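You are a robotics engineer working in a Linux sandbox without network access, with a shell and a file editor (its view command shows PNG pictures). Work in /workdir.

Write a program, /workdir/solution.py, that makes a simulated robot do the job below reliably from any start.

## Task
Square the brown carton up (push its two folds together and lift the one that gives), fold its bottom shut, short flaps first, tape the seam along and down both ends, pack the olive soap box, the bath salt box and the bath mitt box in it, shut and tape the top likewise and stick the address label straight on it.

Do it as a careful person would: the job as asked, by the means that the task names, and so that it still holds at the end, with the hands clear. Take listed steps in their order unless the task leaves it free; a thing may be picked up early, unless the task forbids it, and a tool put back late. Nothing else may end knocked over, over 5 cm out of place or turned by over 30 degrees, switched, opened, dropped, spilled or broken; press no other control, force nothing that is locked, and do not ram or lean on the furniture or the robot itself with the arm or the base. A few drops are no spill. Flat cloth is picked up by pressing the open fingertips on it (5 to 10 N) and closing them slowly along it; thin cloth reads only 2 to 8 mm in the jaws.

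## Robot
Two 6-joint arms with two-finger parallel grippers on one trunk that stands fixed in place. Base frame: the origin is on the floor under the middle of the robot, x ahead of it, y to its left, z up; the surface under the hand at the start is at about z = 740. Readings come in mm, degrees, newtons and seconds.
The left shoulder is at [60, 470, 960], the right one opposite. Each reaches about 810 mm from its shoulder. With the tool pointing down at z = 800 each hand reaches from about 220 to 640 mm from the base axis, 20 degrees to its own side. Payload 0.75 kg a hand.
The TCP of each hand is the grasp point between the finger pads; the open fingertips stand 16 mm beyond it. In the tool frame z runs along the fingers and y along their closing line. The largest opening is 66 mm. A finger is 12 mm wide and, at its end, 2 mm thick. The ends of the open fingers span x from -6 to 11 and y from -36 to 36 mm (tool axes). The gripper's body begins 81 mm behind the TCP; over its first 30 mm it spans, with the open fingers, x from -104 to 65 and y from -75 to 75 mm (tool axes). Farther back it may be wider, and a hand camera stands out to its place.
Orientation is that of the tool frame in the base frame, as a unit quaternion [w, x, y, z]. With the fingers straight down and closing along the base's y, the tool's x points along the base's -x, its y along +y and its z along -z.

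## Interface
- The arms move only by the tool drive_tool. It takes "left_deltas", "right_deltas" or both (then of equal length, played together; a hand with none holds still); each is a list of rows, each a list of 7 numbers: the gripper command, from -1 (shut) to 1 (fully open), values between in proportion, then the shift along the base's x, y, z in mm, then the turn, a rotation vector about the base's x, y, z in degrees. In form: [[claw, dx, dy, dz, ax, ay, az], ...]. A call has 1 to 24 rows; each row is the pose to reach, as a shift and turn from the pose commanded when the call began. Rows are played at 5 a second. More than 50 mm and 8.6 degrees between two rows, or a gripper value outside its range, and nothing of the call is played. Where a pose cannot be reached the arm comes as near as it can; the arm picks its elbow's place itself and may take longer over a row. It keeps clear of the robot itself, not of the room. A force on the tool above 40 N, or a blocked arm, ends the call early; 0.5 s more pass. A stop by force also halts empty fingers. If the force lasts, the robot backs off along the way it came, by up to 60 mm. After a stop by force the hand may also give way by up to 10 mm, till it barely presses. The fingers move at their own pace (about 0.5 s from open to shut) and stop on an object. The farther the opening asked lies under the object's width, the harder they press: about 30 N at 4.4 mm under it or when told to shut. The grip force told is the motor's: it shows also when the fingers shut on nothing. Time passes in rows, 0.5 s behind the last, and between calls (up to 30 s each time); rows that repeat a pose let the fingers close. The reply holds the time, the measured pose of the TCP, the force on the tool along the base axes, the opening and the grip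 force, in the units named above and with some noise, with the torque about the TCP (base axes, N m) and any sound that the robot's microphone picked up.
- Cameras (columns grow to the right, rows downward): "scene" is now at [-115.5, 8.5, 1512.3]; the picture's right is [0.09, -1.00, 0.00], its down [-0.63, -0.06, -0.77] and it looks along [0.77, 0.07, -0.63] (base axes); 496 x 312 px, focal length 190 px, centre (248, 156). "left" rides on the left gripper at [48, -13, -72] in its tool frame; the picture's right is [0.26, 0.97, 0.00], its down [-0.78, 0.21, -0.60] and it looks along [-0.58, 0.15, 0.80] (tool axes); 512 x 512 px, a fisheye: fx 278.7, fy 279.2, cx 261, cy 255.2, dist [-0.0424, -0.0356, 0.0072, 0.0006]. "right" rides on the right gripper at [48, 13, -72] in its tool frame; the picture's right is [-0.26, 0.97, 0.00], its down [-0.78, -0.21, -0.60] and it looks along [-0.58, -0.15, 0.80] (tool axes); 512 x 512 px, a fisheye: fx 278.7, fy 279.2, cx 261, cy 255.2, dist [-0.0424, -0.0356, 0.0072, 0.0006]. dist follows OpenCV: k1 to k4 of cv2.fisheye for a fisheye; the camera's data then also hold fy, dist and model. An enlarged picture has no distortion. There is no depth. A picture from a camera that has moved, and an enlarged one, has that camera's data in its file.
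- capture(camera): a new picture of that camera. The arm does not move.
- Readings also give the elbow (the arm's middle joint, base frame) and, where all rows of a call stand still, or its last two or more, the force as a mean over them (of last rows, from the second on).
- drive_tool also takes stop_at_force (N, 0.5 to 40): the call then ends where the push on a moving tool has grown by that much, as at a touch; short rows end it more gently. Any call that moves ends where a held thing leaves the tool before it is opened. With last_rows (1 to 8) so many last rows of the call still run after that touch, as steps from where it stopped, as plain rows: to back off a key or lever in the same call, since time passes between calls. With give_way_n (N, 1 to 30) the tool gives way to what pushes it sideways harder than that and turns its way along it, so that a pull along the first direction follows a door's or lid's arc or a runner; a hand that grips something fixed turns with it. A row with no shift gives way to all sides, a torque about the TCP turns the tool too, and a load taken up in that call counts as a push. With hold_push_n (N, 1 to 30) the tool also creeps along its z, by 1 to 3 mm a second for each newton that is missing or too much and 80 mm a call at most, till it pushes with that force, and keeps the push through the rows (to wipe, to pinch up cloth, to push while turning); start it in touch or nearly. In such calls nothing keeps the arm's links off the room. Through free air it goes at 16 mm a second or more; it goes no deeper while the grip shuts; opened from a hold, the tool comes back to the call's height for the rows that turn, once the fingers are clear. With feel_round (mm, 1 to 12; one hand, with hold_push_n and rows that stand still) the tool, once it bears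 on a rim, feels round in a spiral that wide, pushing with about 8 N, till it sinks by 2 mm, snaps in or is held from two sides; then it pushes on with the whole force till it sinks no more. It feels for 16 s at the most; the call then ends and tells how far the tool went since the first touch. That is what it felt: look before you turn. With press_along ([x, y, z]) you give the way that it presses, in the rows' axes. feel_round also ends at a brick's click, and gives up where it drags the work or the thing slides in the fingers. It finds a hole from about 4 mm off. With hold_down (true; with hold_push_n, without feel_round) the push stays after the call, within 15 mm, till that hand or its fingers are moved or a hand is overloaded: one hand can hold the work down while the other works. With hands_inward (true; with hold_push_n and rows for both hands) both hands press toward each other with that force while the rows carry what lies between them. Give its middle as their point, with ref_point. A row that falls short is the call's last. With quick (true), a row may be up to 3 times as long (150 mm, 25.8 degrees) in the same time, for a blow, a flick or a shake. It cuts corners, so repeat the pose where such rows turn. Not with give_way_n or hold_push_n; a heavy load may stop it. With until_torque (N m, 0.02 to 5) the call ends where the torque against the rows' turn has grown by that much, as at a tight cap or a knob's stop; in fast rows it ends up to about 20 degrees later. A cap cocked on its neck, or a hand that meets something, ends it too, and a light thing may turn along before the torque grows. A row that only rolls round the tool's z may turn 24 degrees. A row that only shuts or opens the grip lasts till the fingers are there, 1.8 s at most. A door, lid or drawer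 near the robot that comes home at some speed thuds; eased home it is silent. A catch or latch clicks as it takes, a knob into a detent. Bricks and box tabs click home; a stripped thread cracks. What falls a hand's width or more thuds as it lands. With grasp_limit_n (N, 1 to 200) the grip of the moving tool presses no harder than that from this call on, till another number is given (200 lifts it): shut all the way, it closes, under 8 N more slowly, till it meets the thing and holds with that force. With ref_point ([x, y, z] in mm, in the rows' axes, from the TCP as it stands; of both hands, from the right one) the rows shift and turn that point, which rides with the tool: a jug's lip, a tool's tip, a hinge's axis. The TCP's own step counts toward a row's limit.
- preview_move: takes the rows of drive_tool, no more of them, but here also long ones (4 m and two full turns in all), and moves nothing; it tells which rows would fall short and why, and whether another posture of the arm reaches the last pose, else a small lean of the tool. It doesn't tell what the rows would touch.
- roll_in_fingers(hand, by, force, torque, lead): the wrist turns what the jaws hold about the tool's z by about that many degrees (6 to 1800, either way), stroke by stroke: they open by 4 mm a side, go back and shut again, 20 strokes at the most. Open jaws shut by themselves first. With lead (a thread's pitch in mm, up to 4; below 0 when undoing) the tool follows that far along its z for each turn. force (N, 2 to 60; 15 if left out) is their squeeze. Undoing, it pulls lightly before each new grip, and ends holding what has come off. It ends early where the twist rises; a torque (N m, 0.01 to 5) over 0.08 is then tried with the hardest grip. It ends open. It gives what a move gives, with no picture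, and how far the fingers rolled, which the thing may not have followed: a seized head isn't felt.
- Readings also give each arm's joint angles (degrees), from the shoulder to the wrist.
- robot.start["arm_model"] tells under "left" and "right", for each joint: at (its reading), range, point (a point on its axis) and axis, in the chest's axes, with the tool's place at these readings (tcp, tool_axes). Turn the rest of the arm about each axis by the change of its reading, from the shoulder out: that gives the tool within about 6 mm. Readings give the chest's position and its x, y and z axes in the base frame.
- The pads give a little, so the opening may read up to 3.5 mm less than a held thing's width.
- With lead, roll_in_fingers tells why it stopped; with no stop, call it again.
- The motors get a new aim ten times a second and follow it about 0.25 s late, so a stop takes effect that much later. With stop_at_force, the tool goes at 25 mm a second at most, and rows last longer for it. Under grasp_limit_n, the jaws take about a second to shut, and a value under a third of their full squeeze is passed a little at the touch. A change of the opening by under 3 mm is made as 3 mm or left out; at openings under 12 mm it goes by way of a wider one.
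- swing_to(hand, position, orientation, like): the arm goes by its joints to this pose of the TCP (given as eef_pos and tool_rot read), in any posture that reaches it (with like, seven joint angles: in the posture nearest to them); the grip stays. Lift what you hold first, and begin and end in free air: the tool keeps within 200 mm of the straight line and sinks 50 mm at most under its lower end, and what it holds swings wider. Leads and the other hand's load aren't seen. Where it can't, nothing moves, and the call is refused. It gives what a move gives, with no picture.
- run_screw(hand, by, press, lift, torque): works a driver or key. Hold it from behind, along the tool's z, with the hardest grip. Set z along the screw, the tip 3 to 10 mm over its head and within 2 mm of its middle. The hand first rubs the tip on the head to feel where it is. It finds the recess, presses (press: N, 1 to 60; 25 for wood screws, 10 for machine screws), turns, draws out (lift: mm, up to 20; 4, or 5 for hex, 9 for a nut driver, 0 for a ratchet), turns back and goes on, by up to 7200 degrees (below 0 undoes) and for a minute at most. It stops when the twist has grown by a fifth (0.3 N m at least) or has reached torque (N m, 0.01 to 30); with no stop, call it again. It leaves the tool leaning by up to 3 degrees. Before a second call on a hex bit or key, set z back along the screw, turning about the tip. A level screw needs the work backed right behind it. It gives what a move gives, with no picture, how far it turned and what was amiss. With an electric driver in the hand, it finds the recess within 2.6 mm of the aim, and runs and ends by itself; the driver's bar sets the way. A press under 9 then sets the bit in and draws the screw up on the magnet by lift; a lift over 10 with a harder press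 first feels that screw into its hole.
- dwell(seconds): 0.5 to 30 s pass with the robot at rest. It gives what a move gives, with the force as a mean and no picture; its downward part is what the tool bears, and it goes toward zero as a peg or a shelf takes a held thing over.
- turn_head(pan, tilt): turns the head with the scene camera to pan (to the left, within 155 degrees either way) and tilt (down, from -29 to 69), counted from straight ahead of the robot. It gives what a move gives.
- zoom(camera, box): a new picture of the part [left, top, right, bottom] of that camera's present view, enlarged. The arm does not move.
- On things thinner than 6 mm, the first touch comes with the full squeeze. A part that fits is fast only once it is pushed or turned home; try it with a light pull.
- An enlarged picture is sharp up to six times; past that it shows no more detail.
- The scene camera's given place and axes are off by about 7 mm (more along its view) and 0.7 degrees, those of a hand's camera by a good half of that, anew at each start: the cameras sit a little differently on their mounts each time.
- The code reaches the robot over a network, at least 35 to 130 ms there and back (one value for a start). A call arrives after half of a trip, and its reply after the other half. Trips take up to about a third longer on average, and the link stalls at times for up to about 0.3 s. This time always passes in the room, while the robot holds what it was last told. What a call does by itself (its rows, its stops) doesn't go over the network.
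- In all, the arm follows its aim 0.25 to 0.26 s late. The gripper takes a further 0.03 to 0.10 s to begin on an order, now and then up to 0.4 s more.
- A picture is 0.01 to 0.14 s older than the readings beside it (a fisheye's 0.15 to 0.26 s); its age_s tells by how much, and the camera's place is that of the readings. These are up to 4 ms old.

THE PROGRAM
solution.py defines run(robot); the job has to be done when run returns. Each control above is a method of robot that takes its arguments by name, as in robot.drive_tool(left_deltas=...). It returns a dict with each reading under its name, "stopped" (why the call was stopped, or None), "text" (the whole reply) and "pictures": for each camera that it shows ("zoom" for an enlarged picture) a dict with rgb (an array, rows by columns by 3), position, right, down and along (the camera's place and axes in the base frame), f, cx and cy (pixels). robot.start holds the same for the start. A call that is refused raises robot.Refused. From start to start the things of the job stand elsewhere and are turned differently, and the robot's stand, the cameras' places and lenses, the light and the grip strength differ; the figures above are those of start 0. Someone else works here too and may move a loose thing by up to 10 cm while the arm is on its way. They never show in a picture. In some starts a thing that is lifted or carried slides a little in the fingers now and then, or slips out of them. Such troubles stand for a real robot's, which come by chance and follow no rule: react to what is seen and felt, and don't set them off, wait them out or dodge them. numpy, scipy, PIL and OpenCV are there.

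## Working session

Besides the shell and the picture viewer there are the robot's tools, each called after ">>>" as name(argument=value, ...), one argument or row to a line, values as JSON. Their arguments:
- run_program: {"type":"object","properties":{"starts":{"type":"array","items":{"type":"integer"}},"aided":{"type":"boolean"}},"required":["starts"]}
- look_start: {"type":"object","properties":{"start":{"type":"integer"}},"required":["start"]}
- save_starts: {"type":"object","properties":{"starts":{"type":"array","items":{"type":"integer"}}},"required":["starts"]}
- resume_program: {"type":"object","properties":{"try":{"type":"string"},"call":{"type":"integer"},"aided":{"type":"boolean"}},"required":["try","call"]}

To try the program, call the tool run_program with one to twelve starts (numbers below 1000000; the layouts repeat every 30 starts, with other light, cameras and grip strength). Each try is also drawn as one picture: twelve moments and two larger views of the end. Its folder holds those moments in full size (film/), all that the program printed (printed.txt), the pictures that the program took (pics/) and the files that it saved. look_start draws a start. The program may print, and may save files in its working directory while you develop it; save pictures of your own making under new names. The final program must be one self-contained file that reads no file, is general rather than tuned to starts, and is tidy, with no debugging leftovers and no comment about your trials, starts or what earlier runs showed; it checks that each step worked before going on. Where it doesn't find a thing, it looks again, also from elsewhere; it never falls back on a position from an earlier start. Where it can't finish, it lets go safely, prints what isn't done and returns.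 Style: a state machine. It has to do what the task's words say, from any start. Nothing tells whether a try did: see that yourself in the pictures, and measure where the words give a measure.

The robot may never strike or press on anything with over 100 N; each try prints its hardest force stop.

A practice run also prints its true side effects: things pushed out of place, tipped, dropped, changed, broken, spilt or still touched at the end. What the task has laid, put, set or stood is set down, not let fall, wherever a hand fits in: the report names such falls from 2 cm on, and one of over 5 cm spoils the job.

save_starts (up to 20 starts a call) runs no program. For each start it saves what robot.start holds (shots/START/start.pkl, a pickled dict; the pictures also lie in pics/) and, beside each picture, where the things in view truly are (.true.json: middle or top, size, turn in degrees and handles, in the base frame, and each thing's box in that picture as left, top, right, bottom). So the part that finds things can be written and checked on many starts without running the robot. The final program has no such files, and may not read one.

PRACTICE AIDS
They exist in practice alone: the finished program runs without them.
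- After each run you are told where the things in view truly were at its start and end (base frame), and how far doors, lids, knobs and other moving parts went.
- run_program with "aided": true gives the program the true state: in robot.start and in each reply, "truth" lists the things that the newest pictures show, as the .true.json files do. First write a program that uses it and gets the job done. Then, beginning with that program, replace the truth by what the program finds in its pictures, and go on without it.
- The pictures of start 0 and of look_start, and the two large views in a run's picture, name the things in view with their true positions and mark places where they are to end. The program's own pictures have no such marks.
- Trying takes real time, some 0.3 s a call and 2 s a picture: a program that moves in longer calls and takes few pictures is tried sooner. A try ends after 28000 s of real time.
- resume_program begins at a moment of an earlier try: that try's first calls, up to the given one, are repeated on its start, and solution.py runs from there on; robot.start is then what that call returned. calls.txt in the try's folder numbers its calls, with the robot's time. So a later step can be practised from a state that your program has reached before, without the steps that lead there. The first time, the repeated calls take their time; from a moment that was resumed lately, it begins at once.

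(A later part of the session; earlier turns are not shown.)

```bash
cd /workdir; sed -n 420,830p src/c_job.py
```

```text
            point = hinge + 45 * out - aside * u

            def carried(share, height):
                spin, middle = between(carton, goal, share, height)
                return Aim(middle + spin @ (point - carton.middle), spin @ rot, SHUT)

            return [Aim(point - 55 * rot[:, 2], rot, jaws(46), NO_LOAD), Aim(point),
                    *(carried(share, lift) for share in np.linspace(0, 1, 7)), carried(1, min(lift, 8)), carried(1, -2)]

        before, grasp, *carried = choose(left, (route(splay, aside) for aside in (0, 25, 50) for splay in (15, 8, 25, 0, 35)))
        self.arrive(left, before, 70)
        self.confirm_carton()
        rig.go(left, grasp, step=14)
        rig.grip(left, SHUT)
        if not 0.8 < left.width < 8:
            raise Trouble("the flap is not between the fingers")
        self.held = "carton", [left]
        rig.go(left, *carried[:-2], step=18, swivel=5)
        note(self, "carried")
        rig.go(left, *carried[-2:], step=6)
        rig.grip(left, jaws(30))
        self.held = None
        rig.shift(left, -55 * left.aim.rot[:, 2], step=14)

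    def make_room(self):
        goal = replace(self.carton, origin=self.lane.squaring_place(), axes=turn(EZ, -90))
        if self.carton.is_near(goal, 15 * self.attempt, 5 * self.attempt):
            return "square"
        self.carry_by_flap(BACK_BOTTOM, goal, 25)
        self.rig.shift(self.left, 40 * EZ)
        self.stand_back(goal)
        return "make_room"

    def square(self):
        self.shear(OVER_SQUARE, hold=28)
        return "stand_up" if self.carton.shear > LEAST_SQUARE else "make_room"

    def stand_up(self):
        self.tick("square the carton up")
        goal = self.carton.standing(*self.lane.taping_place(), bottom_up=True)
        self.carry_by_flap(BACK_BOTTOM, goal, 70)
        self.stand_back(goal, BACK_BOTTOM)
        return "place_carton"

    def place_carton(self):
        """Slide the standing carton by its far flap to where the next step is within reach."""
        packing = self.end == TOP and self.boxes_left
        self.review = "review_packing" if packing else "review_flaps"
        spot, direction = self.lane.packing_place() if self.end == TOP else self.lane.taping_place()
        _, run, across = self.seam
        goal = self.carton.moved(spot, wrap(direction - bearing(run), 180))
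        if self.carton.is_near(goal, 10 + 4 * self.attempt, 4 + 2 * self.attempt):
            return "take_box" if packing else "fold_short_flaps"
        self.carry_by_flap(self.flap_toward(across), goal, 2)
        self.stand_back(goal)
        return "place_carton"

    # ------------------------------------------------------------ shutting

    def on_flap(self, flap, angle, radius, rot, shift):
        """Aim with the shut fingertips on a flap's outside, when it is folded by angle."""
        bent = self.carton.with_flaps({flap: angle})
        hinge, _, out, normal = bent.flap_frame(flap)
        force = crease_force(angle - self.carton.flaps[flap], radius)
        corner = 5 * abs(rot[:, 0] @ normal) + 2 * abs(rot[:, 1] @ normal)
        return tip_at(hinge + radius * out + (CARD + corner) * normal + shift, rot, -force * normal, SHUT)

    @property
    def seam(self):
        """Middle of the shut flaps' outside, the way that the tape runs, and the way across it to the far flap."""
        u = self.carton.axes[:, 0]
        run = u * np.sign(u @ heading(WORK_HEADING))
        return self.carton.middle + (HEIGHT + CARD) / 2 * EZ, run, np.cross(run, EZ)

    @property
    def long_flaps(self):
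        return (FRONT, self.end), (BACK, self.end)

    @property
    def short_flaps(self):
        return (LEFT_WALL, self.end), (RIGHT_WALL, self.end)

    def flap_toward(self, direction):
        return max(((wall, self.end) for wall in range(4)), key=lambda flap: self.carton.wall_frame(flap[0])[2] @ direction)

    def short_fold(self, flap, goal, radii, leans, sideways, roll):
        """The hand turns sideways less as it goes down, to keep its body off the near flap's corner."""
        inward = -self.carton.wall_frame(flap[0])[2]
        return [self.on_flap(flap, angle, np.interp(angle, (30, 70, 95), radii), rolled(rot, roll), -6 * self.seam[2])
                for angle in np.linspace(-16, goal, 12)
                for rot in [tool_leaning(inward, np.interp(angle, (-10, 35, 70), leans), np.interp(angle, (-16, 60), sideways))]]

    def fold_short_flaps(self):
        """Both at once, so that the pushes cancel."""
        rig, left, right = self.rig, self.left, self.right
        _, run, _ = self.seam
        pushes = (self.short_fold(self.flap_toward(-run), 106, (54, 39, 26), leans, (sideways - 7, sideways), -90)
                  for sideways in range(-14, -39, -2) for leans in ((42, 56, 62), (30, 54, 62)))
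        routes = {left: choose(left, (self.short_fold(self.flap_toward(run), 116, (54, 48, 46), (32, 32, 24), (sideways, sideways), roll)
                                      for roll in (180, 195, 210) for sideways in (0, -8, -16))),
                  right: choose(right, (route for route in pushes if self.lane.room(route) > 4), easy=48)}
        for arm, route in routes.items():
            self.hover(arm, route[0], 70)
        self.confirm_carton()
        rig.move({arm: route[0] for arm, route in routes.items()})
        rig.move({arm: route[1:6] for arm, route in routes.items()}, step=7)
        print("  short", right.lag @ run, -left.lag @ run)
        if (right.lag - left.lag) @ run > 35:
            rig.move({arm: [route[0], Aim(route[0].pos + 50 * EZ)] for arm, route in routes.items()}, step=12)
            self.stand_back(self.carton)
            return "spread_long_flaps"
        rig.move({arm: route[6:] for arm, route in routes.items()}, step=7)
        print("  shortz", right.lag[2], left.lag[2])
        note(self, "shorts")
        if not -20 < right.lag[2] < 10:
            raise Trouble("a short flap has not come down")
        self.carton = self.eye.glimpse(self.carton.with_flaps(dict.fromkeys(self.short_flaps, 110.0)))
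        return "hand_over"

    def spread_long_flaps(self):
        """A long flap that leans inward bars the short ones: bend both outward."""
        rig, (_, _, across) = self.rig, self.seam
        flaps = {self.left: self.flap_toward(across), self.right: self.flap_toward(-across)}

        def route(flap, lean, sideways):
            rest, inward = min(self.carton.flaps[flap], 0), -self.carton.wall_frame(flap[0])[2]
            rot = rolled(tool_leaning(inward, lean, sideways), -90)

            def beside(angle, push, height):
                hinge, _, out, _ = self.carton.with_flaps({flap: angle}).flap_frame(flap)
                return tip_at(hinge + FLAP * out + (9 + lean / 3) * inward + height * EZ, rot, -push * inward, SHUT)

            return [beside(rest + 14, 0, 25), beside(rest + 14, 0, -14), beside(rest, 0, -14), beside(rest - 17, 3, -14),
                    beside(rest + 6, 0, -14), beside(rest + 6, 0, 45)]

        routes = {arm: choose(arm, (route(flap, lean, sideways) for lean in (15, 22, 29) for sideways in (0, 10, 20, -10)))
                  for arm, flap in flaps.items()}
        for arm, aims in routes.items():
            self.arrive(arm, aims[0], 50)
        rig.settle(*rig.arms, tolerance=2)
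        rig.move({arm: aims[1:4] for arm, aims in routes.items()}, step=5, pause=2)
        note(self, "spread")
        rig.move({arm: aims[4:] for arm, aims in routes.items()}, step=12)
        self.stand_back(self.carton.with_flaps({flap: min(self.carton.flaps[flap], -3.0) for flap in self.long_flaps}))
        return "place_carton"

    def hand_over(self):
        """The open left hand takes both short flaps over, with a finger on each."""
        rig, left, right = self.rig, self.left, self.right
        _, run, _ = self.seam
        near, far = self.flap_toward(run), self.flap_toward(-run)

        def holding(lean):
            top, run, across = self.seam
            rot = rolled(tool_leaning(-run, lean, -4), 180)
            low = top + 36 * across - 5 * run - 19 * EZ
            return [tip_at(low + 23 * run + 70 * EZ, rot, grip=OPEN), tip_at(low + 23 * run + 4 * EZ, rot), tip_at(low, rot)]

        hold = choose(left, (holding(lean) for lean in (10, 13, 16, 19, 22, 26)), beside=(right, right.planned))
        rig.go(right, Aim(load=wrench(-9.5 * EZ)))
        rig.relax(left)
        note(self, "folded")
        rig.go(left, Aim(left.aim.pos + 55 * EZ + 10 * run), hold[0], step=14)
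        before, self.carton = self.carton, self.eye.glimpse(self.carton.with_flaps({near: 68.0}))
        hold = [replace(aim, pos=aim.pos + self.carton.middle - before.middle) for aim in hold]
        rig.go(left, hold[0])
        rig.settle(left, tolerance=2)
        rig.go(left, *hold[1:], step=8)
        note(self, "over")
        rig.relax(right)
        self.withdraw(right, 75, 85)
        note(self, "held")
        self.carton = self.eye.glimpse(self.carton.with_flaps({near: 104.0, far: 96.0}))
        return "fold_near_flap"

    def fold_near_flap(self):
        """The right fingertips press on the flap's edge, which keeps the carton on its feet, and lead it round."""
        rig, left, right = self.rig, self.left, self.right
        top, run, across = self.seam
        flap = self.flap_toward(-across)
        rest = self.carton.flaps[flap]
        outward = (6, 9, 2, -3, 13)[(self.attempt - 1) % 5]

        def pose(angle, sideways, aside, clear=0.0):
            hinge, _, out, normal = self.carton.with_flaps({flap: angle}).flap_frame(flap)
            rot = rolled(tool_leaning(across, np.interp(angle, (0, 45, 80), (15, 25, 42)), sideways), -90)
            radius, squeeze = np.interp(angle, (45, 80), (FLAP + 1, 46)), np.interp(angle, (45, 70), (5, 0))
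            point = hinge + (radius + clear) * out + np.interp(angle, (0, 45, 60), (outward, 4, 7)) * normal - aside * run
            force = -squeeze * out - crease_force(angle - rest, radius) * normal
            return tip_at(point, rot, force * (clear == 0), SHUT)

        fold = choose(right, ([pose(rest, sideways, aside, 16), pose(rest, sideways, aside, 0.1),
                               *(pose(angle, sideways, aside) for angle in np.linspace(rest, 89, 10))]
                              for aside in (55, 65, 75, 85) for sideways in (20, 28, 12, 36)), beside=(left, left.planned))
        self.arrive(right, fold[0], 60)
        rig.settle(right)
        rig.go(right, *fold[1:3], step=5, pause=1)
        print("  edge", right.lag)
        on_edge = right.lag[2] < 3
        if on_edge:
            rig.go(right, *fold[3:7], step=5)
            print("  half", right.lag)
        if not on_edge or right.lag[2] > 5.5:
            rig.go(right, replace(fold[0], pos=np.append(right.pos[:2], fold[0].pos[2] + 10)), Aim(fold[0].pos + 40 * EZ), step=12)
            self.carton = self.eye.glimpse(self.carton, flap)
            return "fold_near_flap"
        if right.lag[2] < -10:
            rig.go(right, *fold[5:1:-1], fold[0], step=8)
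            raise Trouble("the long flap is caught on a short one")
        rig.go(right, *fold[7:], step=5, pause=1)
        rig.press(right, -15 * EZ)
        print("  near", right.tip[2] - top[2])
        if abs(right.tip[2] - top[2] - 3) > 10:
            raise Trouble("the long flap has not come down")
        self.carton = self.carton.with_flaps({flap: 88.0, **dict.fromkeys(self.short_flaps, 90.0)})
        if not is_parked(left):
            self.withdraw(left, 80, 50)
            self.park(left)
        self.carton = self.eye.glimpse(self.carton, self.flap_toward(across))
        return "fold_far_flap"

    def fold_far_flap(self):
        """The right hand holds the carton by the shut flap while the left one pushes the last flap over."""
        rig, left, right = self.rig, self.left, self.right
        _, run, across = self.seam
        flap = self.flap_toward(across)
        rest = self.carton.flaps[flap]

        def pose(angle, sideways, shift):
            rot = rolled(tool_leaning(-across, np.interp(angle, (-50, 30), (78, 45)), sideways), -90)
            return self.on_flap(flap, angle, np.interp(angle, (0, 60), (60, 52)), rot, shift * run)

        fold = choose(left, ([pose(angle, sideways, shift) for angle in (rest - 18, *np.linspace(rest, 89, 12))]
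                             for shift in (-15, 10, 35) for sideways in (15, 25, 35)), beside=(right, right.planned))
        self.arrive(left, replace(fold[0], pos=fold[0].pos - 45 * fold[0].rot[:, 2]), 90)
        rig.go(left, fold[0])
        braced = [Aim(load=right.aim.load - wrench(0.5 * (aim.load[:3] @ across) * across)) for aim in fold]
        rig.move({left: fold[1:], right: braced[1:]}, step=6, pause=2)
        for force in (11, 15, 19):
            rig.go(left, tip_at(fold[-1].pos + TIP * fold[-1].rot[:, 2], fold[-1].rot, -force * EZ), pause=2)
            if left.lag[2] > -5:
                break
        note(self, "shut")
        rig.wait(8)
        rig.relax(left, right)
        rig.move({arm: Aim(arm.aim.pos + 25 * EZ - 70 * arm.aim.rot[:, 2]) for arm in rig.arms}, step=14)
        self.stand_back(self.carton.with_flaps(dict.fromkeys(self.long_flaps, 50.0)), *self.long_flaps)
        if min(self.carton.flaps[flap] for flap in self.long_flaps) < LEAST_FOLD:
            raise Trouble("a long flap is not folded")
        return "take_gun"

    # ------------------------------------------------------------ taping

    def take_gun(self):
        rig, right = self.rig, self.right
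        self.tick(f"fold the {END_NAMES[self.end]} shut")
        self.review = "review_taping"
        self.gun = gun = self.eye.gun()
        self.roller_trim = np.zeros(3)
        grasp = tip_at(gun.origin + gun.axes @ GUN_GRASP, gun.axes @ tool(0, GUN_TILT, 180), grip=jaws(50))
        self.arrive(right, replace(grasp, pos=grasp.pos - 55 * grasp.rot[:, 2]), 70)
        rig.settle(right, tolerance=1.5)
        if self.eye.has_moved(gun):
            raise Trouble("the tape gun is not where it was")
        rig.go(right, grasp, step=10)
        rig.grip(right, SHUT)
        if not 16 < right.width < 26:
            raise Trouble("the tape gun's handle is not between the fingers")
        self.held = "gun", [right]
        gun.hand_pos, gun.hand_rot = gun.axes.T @ (right.pos - gun.origin), gun.axes.T @ right.rot
        rig.go(right, *(gun.tipped(angle) for angle in np.linspace(5, ON_NOSE, 9)), step=14, swivel=5)
        rig.go(right, gun.tipped(ON_NOSE, 25), self.gun_lifted(), step=20)
        rig.go(right, self.gun_ready())
        self.follow_gun()
        if abs(self.gun.pivot) > MOST_PIVOT + max(self.attempt - 3, 0) or self.gun.hand_pos[2] - gun.hand_pos[2] > 13:
            raise Trouble("the tape gun has slipped in the jaws")
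        return "hold_flaps"

    def follow_gun(self):
        """See how the gun sits in the jaws, and reckon with that from now on; returns how far off the roller was."""
        note_gun(self)
        before, self.gun = self.gun, self.eye.held_gun(self.gun, self.right)
        return norm(before.roller(self.right) - self.gun.roller(self.right))

    def clear_gun(self):
        """Lift the gun off the carton, wherever it is there, and bring it back before the first end."""
        rig, right = self.rig, self.right
        top, run, _ = self.seam
        along = (self.gun.roller(right) - top) @ run + SEAM / 2
        self.roller_trim = np.zeros(3)
        if along > SEAM - 20:
            rig.go(right, self.roller_at(SEAM + 60, 0, 30), self.roller_at(SEAM + 60, 60, 0), step=10)
        if along > -5:
            rig.go(right, self.roller_at(min(along, SEAM - 60), 60, -20), step=12)
        if along > -45:
            rig.go(right, self.gun_ready(), step=20)

    def gun_lifted(self):
        aim = self.gun.tipped(ON_NOSE, 110)
        homeward = unit((self.right.shoulder - aim.pos) * (1, 1, 0))
        return choose(self.right, ([replace(aim, pos=aim.pos + inward * homeward)] for inward in (0, 15, 30, 45)), easy=64)[0]

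    def hold_flaps(self):
        """The left hand presses both long flaps flat, with a finger on each."""
        rig, left = self.rig, self.left
        top, run, across = self.seam
        spot = top + 45 * run + 2 * across
        above, flat = choose(left, ([tip_at(spot + 75 * EZ, rot, grip=OPEN), tip_at(spot + 2 * EZ, rot, -12 * EZ)]
                                    for lean in (30, 24, 36) for roll in (0, 180)
                                    for rot in [rolled(tool_leaning(-run, lean, closing=across), roll)]))
        self.arrive(left, above, 50)
        rig.settle(left, tolerance=2)
        self.confirm_carton()
        rig.go(left, flat, step=9, pause=2)
        self.carton = self.eye.glimpse(self.carton.with_flaps(dict.fromkeys(self.long_flaps, 90.0)))
        return "tape_first_end"

    def roller_at(self, along, height, lean, onward=0.0, down=0.0):
        """Aim with the roller's axle along the seam from its first end and above it, pushing onward and down.

        A turn of the gun in the jaws is made good as far as the arm's reach allows.
        """
        top, run, _ = self.seam
        roller = top + (along - SEAM / 2) * run + height * EZ + self.roller_trim
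        aims = [self.gun.hanging(roller, run, lean, onward * run - down * EZ, share * self.gun.pivot) for share in (0, 0.15, 0.3, 0.45)]
        return max(aims, key=lambda aim: min(self.right.bend(aim), EASY_BEND))

    @property
    def prying(self):
        return max(self.right.width - HANDLE, 0)

    @property
    def roller_lag(self):
        return self.gun.roller(self.right.aim) - self.gun.roller(self.right)

    def gun_ready(self):
        ready = self.roller_at(-60, 25, 5)
        return replace(ready, pos=ready.pos - 30 * self.seam[2])

    def stick_on_first_wall(self):
        """Roll a short way up the wall, harder each time, till tape is heard to come off; returns that push."""
        rig, right, at = self.rig, self.right, self.roller_at
        wall, low, high = -ROLLER_RADIUS, -TAPE_END, -24
        for push in (6, 8, 10):
            rig.go(right, at(wall, low, 3), at(wall, low, 3, push), step=5, pause=2)
            rips = rig.heard["rip"]
            rig.go(right, at(wall, high, 3, push), step=3)
            if rig.heard["rip"] > rips:
                return push
            rig.go(right, at(wall - 18, high, 3), at(wall - 18, low, 3), step=10)
        raise Trouble("the tape does not stick")

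    def tape_first_end(self):
        """Press the tape on the end wall, roll it up the wall and lead it over the edge; anew, if it is heard to snap there."""
        rig, right, at = self.rig, self.right, self.roller_at
        wall, above = -ROLLER_RADIUS, ROLLER_RADIUS + 13
        self.roller_trim = -WALL_DRIFT * self.seam[2]
        rig.go(right, at(wall - 30, -TAPE_END, 3), step=12)
        rig.settle(right, tolerance=2)
        push = self.stick_on_first_wall()
        snaps = rig.heard["snap"]
        rig.go(right, at(wall, -3, 3, push), step=3)
        landing = 16 + 4 * min(self.attempt, 3)
        rig.go(right, at(wall, 7, 3, 2), at(wall + 2, above, 0), at(landing, above, -3), step=5, pause=1)
        self.follow_gun()
        if (self.roller_lag - self.roller_trim) @ self.seam[1] > 10:
            rig.go(right, at(landing - 10, above + 8, -3), step=5, pause=1)
        for _ in range(2):
            for _ in range(2):
                rig.go(right, at(landing, above, -3), step=5, pause=1)
                miss = self.roller_lag - self.roller_trim
                print("  miss", miss)
                if norm(miss) < 4:
                    break
                self.roller_trim = np.clip(self.roller_trim + miss, -15, 15)
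            rig.go(right, at(landing, ROLLER_RADIUS, -3), at(landing, ROLLER_RADIUS, -3, 1.5, TAPE_PRESS), step=4.5, pause=2)
            if self.follow_gun() < 10:
                break
        print("  landed", (self.roller_lag - self.roller_trim) @ self.seam[1], dict(rig.heard))
        sunk = self.roller_lag[2] - self.roller_trim[2]
        print("  sunk", sunk)
        if sunk > 12:
            rig.go(right, at(wall - 30, 0, 0), step=10)
            raise Trouble("the roller has not come onto the flaps")
        if rig.heard["snap"] > snaps:
            self.clear_gun()
            self.follow_gun()
            return "tape_first_end"
        self.roller_trim[2] = np.clip(-sunk, -8, 8)
        rig.go(right, at(85, ROLLER_RADIUS, -8, 1, TAPE_PRESS), step=4.5)
        note_gun(self)
        return "tape_seam"

    def tape_seam(self):
        """The left hand makes way and the roller runs on. Under both loads the upturned carton would sway on its flaps."""
        rig, left, right, at = self.rig, self.left, self.right, self.roller_at
        top, run, across = self.seam
        rig.relax(left)
        rig.shift(left, 20 * EZ - 50 * left.aim.rot[:, 2], step=10)
        spot = top + 48 * across - 5 * run
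        above, flat = choose(left, ([tip_at(spot + 25 * EZ, rot, grip=OPEN), tip_at(spot + 3 * EZ, rot, -12 * EZ)]
                                    for lean in (60, 55, 50) for sideways in (0, 10, 20)
                                    for rot in [rolled(tool_leaning(-across, lean, sideways), 90)]))
        rig.go(left, Aim(left.aim.pos + 60 * across + 20 * run), replace(above, pos=above.pos + 40 * across), above)
        rig.settle(left, tolerance=2)
        for along in np.arange(SEAM - 50, SEAM + 5, 6):
            rig.go(right, at(along, ROLLER_RADIUS, -8, 1, TAPE_PRESS), step=4, pause=1)
            if along - (self.roller_lag - self.roller_trim) @ run + PRY_RUN * self.prying > SEAM - 24:
                break
        note_gun(self)
        rig.go(left, replace(flat, load=NO_LOAD), step=6)
```

```bash
cd /workdir; sed -n 830,1000p src/c_job.py; cat src/b_model.py
```

```text
        rig.go(left, replace(flat, load=NO_LOAD), step=6)
        rig.move({left: flat, right: at(SEAM - 18, ROLLER_RADIUS + 2, -8)}, pause=2)
        self.roller_trim = -WALL_DRIFT * across
        self.follow_gun()
        self.carton = self.eye.glimpse(self.carton)
        return "tape_last_end"

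    def tape_last_end(self):
        """Lead the tape over the edge, push harder till it is heard to stick, and roll it down the end wall."""
        rig, right, at = self.rig, self.right, self.roller_at
        wall = SEAM + ROLLER_RADIUS + 6
        leans = (74, 70, 67, 64, 61, 58)[2 * (self.end == TOP):]
        lean = max(leans, key=lambda lean: min(right.least_bend([at(wall + 10, 2, lean), at(wall, -14, lean, -7)]), 58))

        def pushing(height, push):
            """The hand rolls back by as much as the gun has given way in the jaws."""
            aim = at(wall, height, lean, -push)
            return replace(aim, rot=rolled(aim.rot, -np.interp(self.prying, *PRY_TURN)))

        rig.go(right, at(wall - 4, ROLLER_RADIUS + 2, -5), at(wall + 8, 10, 30), at(wall + 10, 2, lean), step=10, swivel=4)
        rig.go(right, at(wall + 10, -14, lean), step=4)
        rips, push = rig.heard["rip"], 2.0
        for height in range(-17, -34, -2):
            before = self.prying
            rig.go(right, pushing(height, push), step=4, swivel=2, pause=2)
            print("  push", push, right.width, right.lag)
            push = min(push + (1.5 if self.prying < before + 0.5 else 0.3), 11)
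            if rig.heard["rip"] > rips:
                break
        for height in np.linspace(height, -52, 4)[1:]:
            rig.go(right, pushing(height, max(push, 7 - self.prying / 3)), step=2.5, swivel=2)
            print("  down", push, right.width, right.lag)
        rig.go(right, Aim(), pause=1)
        note_gun(self)
        return "cut_tape"

    def cut_tape(self):
        rig, right, at = self.rig, self.right, self.roller_at
        wall = SEAM + ROLLER_RADIUS
        rig.go(right, at(wall + 28, -TAPE_END - 5, 54), at(wall + 45, -TAPE_END, 30), at(wall + 50, 60, 0), step=10)
        rig.go(right, at(SEAM - 60, 60, -20), self.gun_ready(), step=20)
        self.follow_gun()
        return "return_gun"

    def lay_gun_down(self):
        """Where it lay at first. With its nose on the table, the gun is turned back in the jaws."""
        rig, right = self.rig, self.right
        self.gun = gun = replace(self.gun, origin=self.lane.gun.origin, axes=self.lane.gun.axes)
        rig.go(right, self.gun_lifted(), step=20)
        rig.go(right, gun.tipped(ON_NOSE, 25), gun.tipped(ON_NOSE), step=10)
        tipping = [gun.slipped(gun.pivot * (angle / ON_NOSE - 1)).tipped(angle) for angle in np.linspace(ON_NOSE, 0, 10)[1:]]
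        rig.go(right, *tipping, step=12, swivel=5)
        rig.relax(right)
        rig.grip(right, jaws(50))
        self.held = None
        rig.shift(right, 55 * EZ, step=14)
        rig.shift(right, 60 * EZ - 25 * right.aim.rot[:, 2])

    def return_gun(self):
        self.review = "check_tape"
        self.rig.relax(self.left)
        self.rig.shift(self.left, 40 * EZ - 50 * self.left.aim.rot[:, 2], step=14)
        self.lay_gun_down()
        return "check_tape"

    def check_tape(self):
        """The seam and the near end are judged by sight; the far end, which is hidden, was judged by ear."""
        task = f"tape the {END_NAMES[self.end]}"
        self.stand_back(self.carton)
        if not self.eye.is_taped(*self.seam):
            if self.attempt < 4:
                return "review_taping"
            self.doubtful.append(task)
        self.tick(task)
        self.review = "review_turn" if self.end == BOTTOM else "take_label"
        return "turn_over" if self.end == BOTTOM else "take_label"

    # ------------------------------------------------------------ packing

    def turn_over(self):
        """Both hands squeeze the long walls near the open end, lift the carton and roll it over between them."""
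        rig, carton = self.rig, self.carton
        _, run, across = self.seam
        start, high = carton.middle - SQUEEZE_OFFSET * EZ, TABLE + 170

        def route(inward, spot, swing, roll):
            def pose(share, height, clear=0.0, force=SQUEEZE, dip=8):
                toward = turn(EZ, share * swing) @ inward
                rot = rolled(tool_along(cos(dip) * toward - sin(dip) * EZ, np.cross(EZ, toward)), (share - 0.5) * roll * (inward @ across))
                centre = np.append((start + share * (spot - start))[:2], height)
                return tip_at(centre - toward * (WIDTH / 2 + CARD + clear), rot, force * toward, SHUT)

            up, down, low, steep = start[2], TABLE + HEIGHT / 2 + SQUEEZE_OFFSET + 8, 13, 26
            return [pose(0, up + 90, 28, 0, steep), pose(0, up, 18, 0, steep), pose(0, up, 0, 0, low), pose(0, up, dip=low),
                    pose(0, up + 20, dip=low), *(pose(share, high) for share in np.linspace(0, 1, 16)),
                    pose(1, down + 14, dip=low), pose(1, down, dip=low), pose(1, down, 0, 0, low),
                    pose(1, down + 5, 20, 0, steep), pose(1, down + 110, 28, 0, steep)]

        def plans():
            for least_room in (18, 10, 2):
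                for (spot, direction), roll in itertools.product(self.lane.turning_places(), (180, -180)):
                    swing = wrap(direction - bearing(run), 180)
                    routes = {self.left: route(-across, spot, swing, roll), self.right: route(across, spot, swing, roll)}
                    if min(self.lane.room(aims[-4:-1]) for aims in routes.values()) > least_room:
                        signs = {arm: next((sign for sign in (1, -1) if arm.least_bend(aims, sign) > LEAST_BEND), 0)
                                 for arm, aims in routes.items()}
                        if all(signs.values()):
                            yield spot, swing, routes, signs
            raise Trouble("the carton cannot be turned over where it stands")

        spot, swing, routes, signs = next(plans())
        print("  turn to", spot, swing + bearing(run), [round(self.lane.room(aims[1:4])) for aims in routes.values()], [round(self.lane.room(aims[-4:-1])) for aims in routes.values()])
        for arm, aims in routes.items():
            rig.swing(arm, aims[0], signs[arm])
        self.confirm_carton()

        def part(first, last, **options):
            rig.move({arm: aims[first:last] for arm, aims in routes.items()}, **options)

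        part(1, 2, step=16)
        rig.settle(*rig.arms, tolerance=2)
        part(2, 4, step=5, pause=1)
        self.held = "carton", rig.arms
        for first, last, step, swivel in ((4, 6, 10, 3), (6, 13, 14, 6), (13, -4, 14, 6)):
            part(first, last, step=step, swivel=swivel)
            note(self, "turning")
            print("  span", norm(self.left.tip - self.right.tip))
            if norm(self.left.tip - self.right.tip) < WIDTH - 12:
                self.held = None
                raise Trouble("the carton is not between the hands")
        part(-4, -2, step=4, pause=1)
        self.held = None
        part(-2, None, step=14)
        self.end = TOP
        self.stand_back(carton.standing(spot, bearing(run) + swing, bottom_up=False))
        return "place_carton"

    def over_slot(self, z, aside, pitch, bank):
        """Aim with the next box above its place in the carton, or aside from that toward the near flap."""
        _, run, across = self.seam
        point = self.carton.middle - self.boxes_left[0].slot * run - aside * across
        return tip_at(np.append(point[:2], z), pitched(-across, pitch, bank, -run), BOX_WEIGHT * EZ)

    def over_rim(self):
        """Aims with the next box beside the carton and above it, at a height that clears the flaps."""
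        top, _, across = self.seam
        z = top[2] + FLAP + self.boxes_left[0].size[2] + 5
        high, = choose(self.left, ([self.over_slot(z, 16 - pitch / 2, pitch, bank)] for pitch, bank in CARRY_TILTS))
        return replace(high, pos=high.pos + 150 * across), high

    def take_box(self):
        """Take the next box by its top, so that the hand need not go down between the flaps."""
        rig, left = self.rig, self.left
        box = self.eye.box(self.boxes_left[0])
        length, thickness, _ = box.kind.size
        outward = unit((box.top - left.shoulder) * (1, 1, 0))
        along = heading(box.yaw) * np.sign(heading(box.yaw) @ outward)
        spot = box.top - GRIP_DEPTH * EZ + (length - 55) / 3 * along
        above, grasp = choose(left, ([tip_at(spot + 45 * EZ, rot, grip=OPEN), tip_at(spot, rot)]
                                     for pitch, bank in PICK_TILTS for rot in [pitched(along, pitch, bank, outward)]))
        beside, _ = self.over_rim()
        self.arrive(left, above, 60)
        if norm(self.eye.box(box.kind).top - box.top) > 9:
            raise Trouble(f"the {box.kind.name} is not where it was")
        rig.go(left, grasp, step=10)
        rig.settle(left, tolerance=2)
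        rig.grip(left, SHUT, grasp_limit_n=BOX_SQUEEZE)
        if not thickness - 5 < left.width < thickness + 4:
            rig.grip(left, OPEN)
            raise Trouble(f"the {box.kind.name} is not between the fingers")
        free, lifted = (tip_at(spot + offset, grasp.rot, BOX_WEIGHT * EZ) for offset in (20 * EZ, 85 * EZ - 25 * outward))

# ---------------------------------------------------------------- the things

LENGTH, WIDTH, HEIGHT, FLAP, CARD = 200.0, 140.0, 96.0, 70.0, 3.5
SEAM = LENGTH + 2 * CARD
FRONT, RIGHT_WALL, BACK, LEFT_WALL = range(4)
BOTTOM, TOP = -1, 1
BACK_BOTTOM = (BACK, BOTTOM)
WORK_HEADING = 150.0


@dataclass
class Carton:
    """Origin: middle of the front wall's inner face. Axes: along it, bottom to top, and inward."""
    origin: np.ndarray
    axes: np.ndarray
    shear: float = 2.0
    flaps: dict = field(default_factory=lambda: {(w, e): 0.0 for w in range(4) for e in (BOTTOM, TOP)})

    def point(self, u, v, w):
        return self.origin + self.axes @ vec(u, v, w)

    @property
    def middle(self):
        return self.point(WIDTH / 2 * cos(self.shear), 0, WIDTH / 2 * sin(self.shear))

    @property
    def lying(self):
        return abs(self.axes[2, 2]) > 0.5

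    def wall_frame(self, wall):
        """Middle of a wall's inner face, the vector along it and its outward normal."""
        long, short = self.axes @ vec(LENGTH, 0, 0), self.axes @ vec(cos(self.shear), 0, sin(self.shear)) * WIDTH
        along, across = ((long, -short), (short, long), (-long, short), (-short, -long))[wall]
        return self.middle + across / 2, along, np.cross(self.axes[:, 1], unit(along))

    def flap_frame(self, flap):
        """Middle of a flap's hinge, the vector along it, the way to its free edge and its outward normal."""
        middle, along, normal = self.wall_frame(flap[0])
        axial, angle = flap[1] * self.axes[:, 1], self.flaps[flap]
        facing = normal * cos(angle) + axial * sin(angle)
        hinge = middle + axial * (HEIGHT / 2 - flap[0] % 2 * CARD) + CARD / 2 * (normal - facing)
        return hinge, along, axial * cos(angle) - normal * sin(angle), facing

    def panels(self):
        """Corners of the inner faces of all walls and flaps, and their outward normals."""
        short = WIDTH * vec(cos(self.shear), 0, sin(self.shear))
        starts = np.array([-LENGTH / 2 * EX, LENGTH / 2 * EX, LENGTH / 2 * EX + short, short - LENGTH / 2 * EX])
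        ends = starts[[1, 2, 3, 0]]
        outward = (ends - starts)[:, ::-1] * (1, 0, -1) / vec(LENGTH, WIDTH, LENGTH, WIDTH)[:, None]
        half = (HEIGHT / 2 - vec(0, CARD, 0, CARD))[:, None] * EY
        faces, normals = [[starts - half, ends - half, ends + half, starts + half]], [outward]
        for end in (BOTTOM, TOP):
            angles = np.radians([[self.flaps[wall, end]] for wall in range(4)])
            normals.append(outward * np.cos(angles) + end * EY * np.sin(angles))
            out = FLAP * (end * EY * np.cos(angles) - outward * np.sin(angles))
            hinge = end * half + CARD / 2 * (outward - normals[-1])
            faces.append([starts + hinge, ends + hinge, ends + hinge + out, starts + hinge + out])
        return self.origin + np.hstack(faces).swapaxes(0, 1) @ self.axes.T, np.vstack(normals) @ self.axes.T

    def with_flaps(self, angles):
        return replace(self, flaps={**self.flaps, **angles})

    def moved(self, spot, angle):
        """The same carton, slid to spot and turned by angle."""
        spin = turn(EZ, angle)
        return replace(self, origin=np.append(spot[:2], self.middle[2]) + spin @ (self.origin - self.middle), axes=spin @ self.axes)

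    def is_near(self, other, distance, angle):
        return norm(self.middle - other.middle) < distance and norm(turn_between(self.axes, other.axes)) < angle

    def standing(self, spot, direction, bottom_up):
        u, v = -heading(direction), -EZ if bottom_up else EZ
        moved = replace(self, origin=np.zeros(3), axes=np.column_stack([u, v, np.cross(u, v)]))
        height = HEIGHT / 2 + (FLAP + 1 if bottom_up else CARD / 2)
        return replace(moved, origin=vec(spot[0], spot[1], TABLE + height) - moved.middle)


@dataclass(frozen=True)
class BoxKind:
    """Its length, thickness and height; its place along the carton; the hand's tilts that fit in there."""
    name: str
    colour: str
    size: tuple
    slot: float
    tilts: tuple


BOARD = (180, 220, 8)
BOX_FACES = np.array([(1, 3, 7, 5), (0, 1, 3, 2), (4, 5, 7, 6), (0, 1, 5, 4), (2, 3, 7, 6)])
BOXES = (BoxKind("olive soap box", "green", (85, 36, 56), -2, ((3, 0), (6, 3), (8, 6))),
         BoxKind("bath salt box", "pink", (70, 42, 66), 48, ((3, 10), (5, 15), (8, 20))),
         BoxKind("bath mitt box", "blue", (100, 30, 62), -50, ((3, -10), (3, -5), (3, 0), (8, 0))))


@dataclass
class Box:
    kind: BoxKind
    top: np.ndarray
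    yaw: float

    @property
    def corners(self):
        signs = np.array([(i, j, k) for i in (-0.5, 0.5) for j in (-0.5, 0.5) for k in (-1, 0)])
        return self.top + signs * self.kind.size @ turn(EZ, self.yaw).T


LABEL_LENGTH, LABEL_WIDTH, LABEL_PINCH, FEEDER_Z = 90.0, 60.0, 13.0, TABLE + 75


@dataclass
class Label:
    """Along points from the end that is pinched to the other one."""
    middle: np.ndarray
    along: np.ndarray

    @property
    def corners(self):
        across = np.cross(EZ, self.along)
        return np.array([self.middle + (i * LABEL_LENGTH * self.along + j * LABEL_WIDTH * across) / 2
                         for i, j in ((-1, -1), (1, -1), (1, 1), (-1, 1))])

    def pinched(self, grasp):
        pitch, aside, roll = grasp
        rot = tool(bearing(self.along), 90 - pitch, roll)
        return tip_at(self.middle - (LABEL_LENGTH / 2 - LABEL_PINCH) * self.along, turn(rot[:, 1] * np.sign(rot[2, 1]), aside) @ rot)


GUN_WEIGHT, ROLLER_RADIUS, HANDLE, GUN_TILT, GUN_LYING_Z = 5.0, 12.5, 22.0, 30.0, TABLE + 29
ROLLER, GUN_MASS_CENTRE, GUN_GRASP = vec(137, -51, 0), vec(15, -5, 0), vec(-54, -18, -21)
GUN_NOSE, ROLL, ROLL_RADIUS = vec(144, -58, -29), vec(35, 8, 0), 52.5


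def cylinder(middle, radius, half_length):
    return np.array([middle + radius * heading(a) + end * half_length * EZ for a in range(0, 360, 18) for end in (-1, 1)])


HANDLE_SHAPE = np.array([(x + math.copysign(dx, x + 94), -18 + y * dy, z * dz) for x in (-152, -28) for y in (-1, 1) for z in (-1, 1)
                         for dx, dy, dz in ((3, 8, 12), (0, 11, 12), (0, 8, 15))])
NECK_SHAPE = np.array(list(itertools.product((-48, -29), (-28, -8), (-25, -14))))
HUB_SHAPE, ROLL_SHAPE = cylinder(ROLL + 25 * EZ, 37, 0.5), cylinder(ROLL, ROLL_RADIUS, 24)
ROLLER_FRONT = np.array([ROLLER + ROLLER_RADIUS * heading(angle) + z * EZ for angle in (-110, -90, -70, -50) for z in (-24, 24)])


@dataclass
class Gun:
    """Axes: from handle to nose, from roller to blade, and upward as it lies. Once held, also the tool's pose in these."""
    origin: np.ndarray
    axes: np.ndarray
    hand_pos: np.ndarray = None
    hand_rot: np.ndarray = None
    pivot: float = 0.0

    def aim(self, roller, axes, force=(0, 0, 0), borne=1.0):
        """Aim that carries the gun with its roller at a point, where it exerts force."""
        lever = axes @ (ROLLER - self.hand_pos)
        load = wrench(borne * GUN_WEIGHT * EZ, axes @ (GUN_MASS_CENTRE - self.hand_pos)) + wrench(np.asarray(force, float), lever)
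        return Aim(roller - lever, axes @ self.hand_rot, SHUT, load)

    def hanging(self, roller, run, lean, force=(0, 0, 0), bank=0.0):
        """The same with the nose down and the handle leaning ahead along run."""
        nose, up = -sin(lean) * run - cos(lean) * EZ, np.cross(EZ, run)
        return self.aim(roller, np.column_stack([nose, np.cross(up, nose), up]) @ turn(EY, bank), force)

    def pose(self, pos, rot):
        """Origin and axes of the gun that a hand in this pose holds."""
        axes = rot @ self.hand_rot.T
        return pos - axes @ self.hand_pos, axes

    def roller(self, hand):
        origin, axes = self.pose(hand.pos, hand.rot)
        return origin + axes @ ROLLER

    def slipped(self, angle, slide=(0, 0, 0)):
        """The same gun, turned in the jaws about their closing line and slid between them."""
        return replace(self, hand_pos=self.hand_pos - slide, hand_rot=turn(EY, -angle) @ self.hand_rot, pivot=self.pivot + angle)

    def tipped(self, angle, height=0.0):
        """Aim with the gun tipped up on its nose, a little aside from the feeder: so its weight does not twist it in the jaws."""
        axes = turn(EZ, -0.65 * angle) @ turn(self.axes @ heading(55), angle) @ self.axes
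        nose = self.origin + self.axes @ (GUN_NOSE + angle / 6 * EY) + height * EZ
        return self.aim(nose + axes @ (ROLLER - GUN_NOSE), axes, (0, 0, 0 if height else -2))


def outline(middle, yaw, size):
    """Points round a level rectangle."""
    steps = np.linspace(-0.5, 0.5, 15)
    edges = np.array([point for end in (-0.5, 0.5) for step in steps for point in ((end, step), (step, end))])
    return middle + (edges * size[:2]) @ turn(EZ, yaw)[:, :2].T


@dataclass
class Lane:
    """The free part of the table: x of its front and back, the least x for pinning a flap, and what bounds it on either side."""
    front: float
    back: float
    pin: float
    gun: Gun
    boxes: list

    def __post_init__(self):
        """Where the leaflet leaves too little room, the carton may nudge it back, by 25 mm at most."""
        self.back = float(np.clip(self.pin + 218, self.back, self.back + 25))

    @property
    def gun_side(self):
        return (self.gun.origin + self.gun.axes @ ROLL)[1] + ROLL_RADIUS

    @property
    def box_side(self):
        return min(box.corners[:, 1].min() for box in self.boxes)

    @property
    def board(self):
        """Points round the board that the boxes stand on."""
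        return outline(np.mean([box.top for box in self.boxes], axis=0), self.boxes[0].yaw, BOARD)

    @property
    def nearest(self):
        """Least x of a lying carton's middle that leaves room for a hand in front of it."""
        return max(self.front + 142, self.pin + 114)

    def room(self, aims):
        """How near to the boxes and the tape gun a hand's body comes at these aims."""
        points = np.vstack([aim.pos + HAND_CORNERS @ aim.rot.T for aim in aims])
        gaps = [np.abs((points - box.top) @ turn(EZ, box.yaw)) - vec(*box.kind.size[:2], 0) / 2 for box in self.boxes]
        for gap, box in zip(gaps, self.boxes):
            gap[:, 2] = points[:, 2] - box.top[2]
        local = (points - self.gun.origin) @ self.gun.axes
        gaps += [np.abs(local - (-94, -18, 0)) - (59, 11, 15),
                 np.column_stack([np.hypot(*(local - ROLL)[:, :2].T) - ROLL_RADIUS, local[:, 2] - 29])]
        return min(gap.max(axis=1).min() for gap in gaps)

    def flat_place(self, carton):
        """Where the flat carton lies free, with room for a finger beside its right fold; None if it does so now."""
        gun = self.gun
        roll = gun.origin + (ROLL + ROLL_RADIUS * np.array([heading(a) for a in range(0, 360, 10)])) @ gun.axes.T
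        handle = outline(gun.origin + gun.axes @ vec(-94, -18, 0), bearing(gun.axes[:, 0]), (118, 22))
        things = np.vstack([self.board, roll, handle])

        def cost(place):
            x, y, yaw = place
            local = (things - (x, y, 0)) @ turn(EZ, yaw)
            beyond = np.abs(local[:, :2] - (WIDTH / 2, 0)) - ((LENGTH + WIDTH) / 2, HEIGHT / 2 + FLAP)
            finger = np.hypot(local[:, 0] - LENGTH / 2 - WIDTH - 18, local[:, 1] + 34).min()
            far = x + HEIGHT / 2 + FLAP + max(-100 * cos(yaw), 240 * cos(yaw))
            lacking = vec(14 - beyond.max(axis=1).min(), 42 - finger, far + 8 - self.back, self.nearest - x - 60 * cos(yaw))
            astray = vec((x - self.nearest) / 4, (y - 40) / 25, (yaw + 90) / 1.5)
            return np.sum(np.maximum(lacking, 0) ** 2 * (1, 1, 6, 1)) + np.sum(astray ** 2)

        x, y, yaw = min(itertools.product(range(410, 496, 6), range(-60, 280, 6), (-98, -94, -90, -86, -82)), key=cost)
        if cost((*carton.origin[:2], bearing(carton.axes[:, 0]))) > cost((x, y, yaw)) + 45:
            return Carton(vec(x, y, TABLE + CARD), turn(EZ, yaw))

    def squaring_place(self):
        low, high = self.gun_side + 205, self.box_side - 215
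        x = min(self.nearest, self.back - 119)
        return vec(x, np.clip(0, low, high) if low < high else (low + high) / 2, TABLE + CARD)

    def standing_place(self, wish, leftmost):
        """A spot for the standing carton and the heading of its seam."""
        x = max(360, self.front + 86)
        y = max(min(wish - (x - 360) / 2, leftmost), self.gun.origin[1] + 192)
        return vec(x, y, TABLE), WORK_HEADING + 0.06 * max(y, 0)

    def taping_place(self):
        return self.standing_place(-5, self.box_side - 220)

    def turning_places(self):
        spot, _ = self.taping_place()
        changes = sorted(itertools.product((0, 15, 30, -15), (0, -12, 12, -24, 24, -36), (0, 9, -9, 18)), key=norm)
        return [(vec(max(spot[0], 385) + dx, spot[1] + dy, TABLE), 162.0 + angle) for dx, dy, angle in changes]

    def packing_place(self):
        return self.standing_place(25, self.board[:, 1].min() - 122)
```

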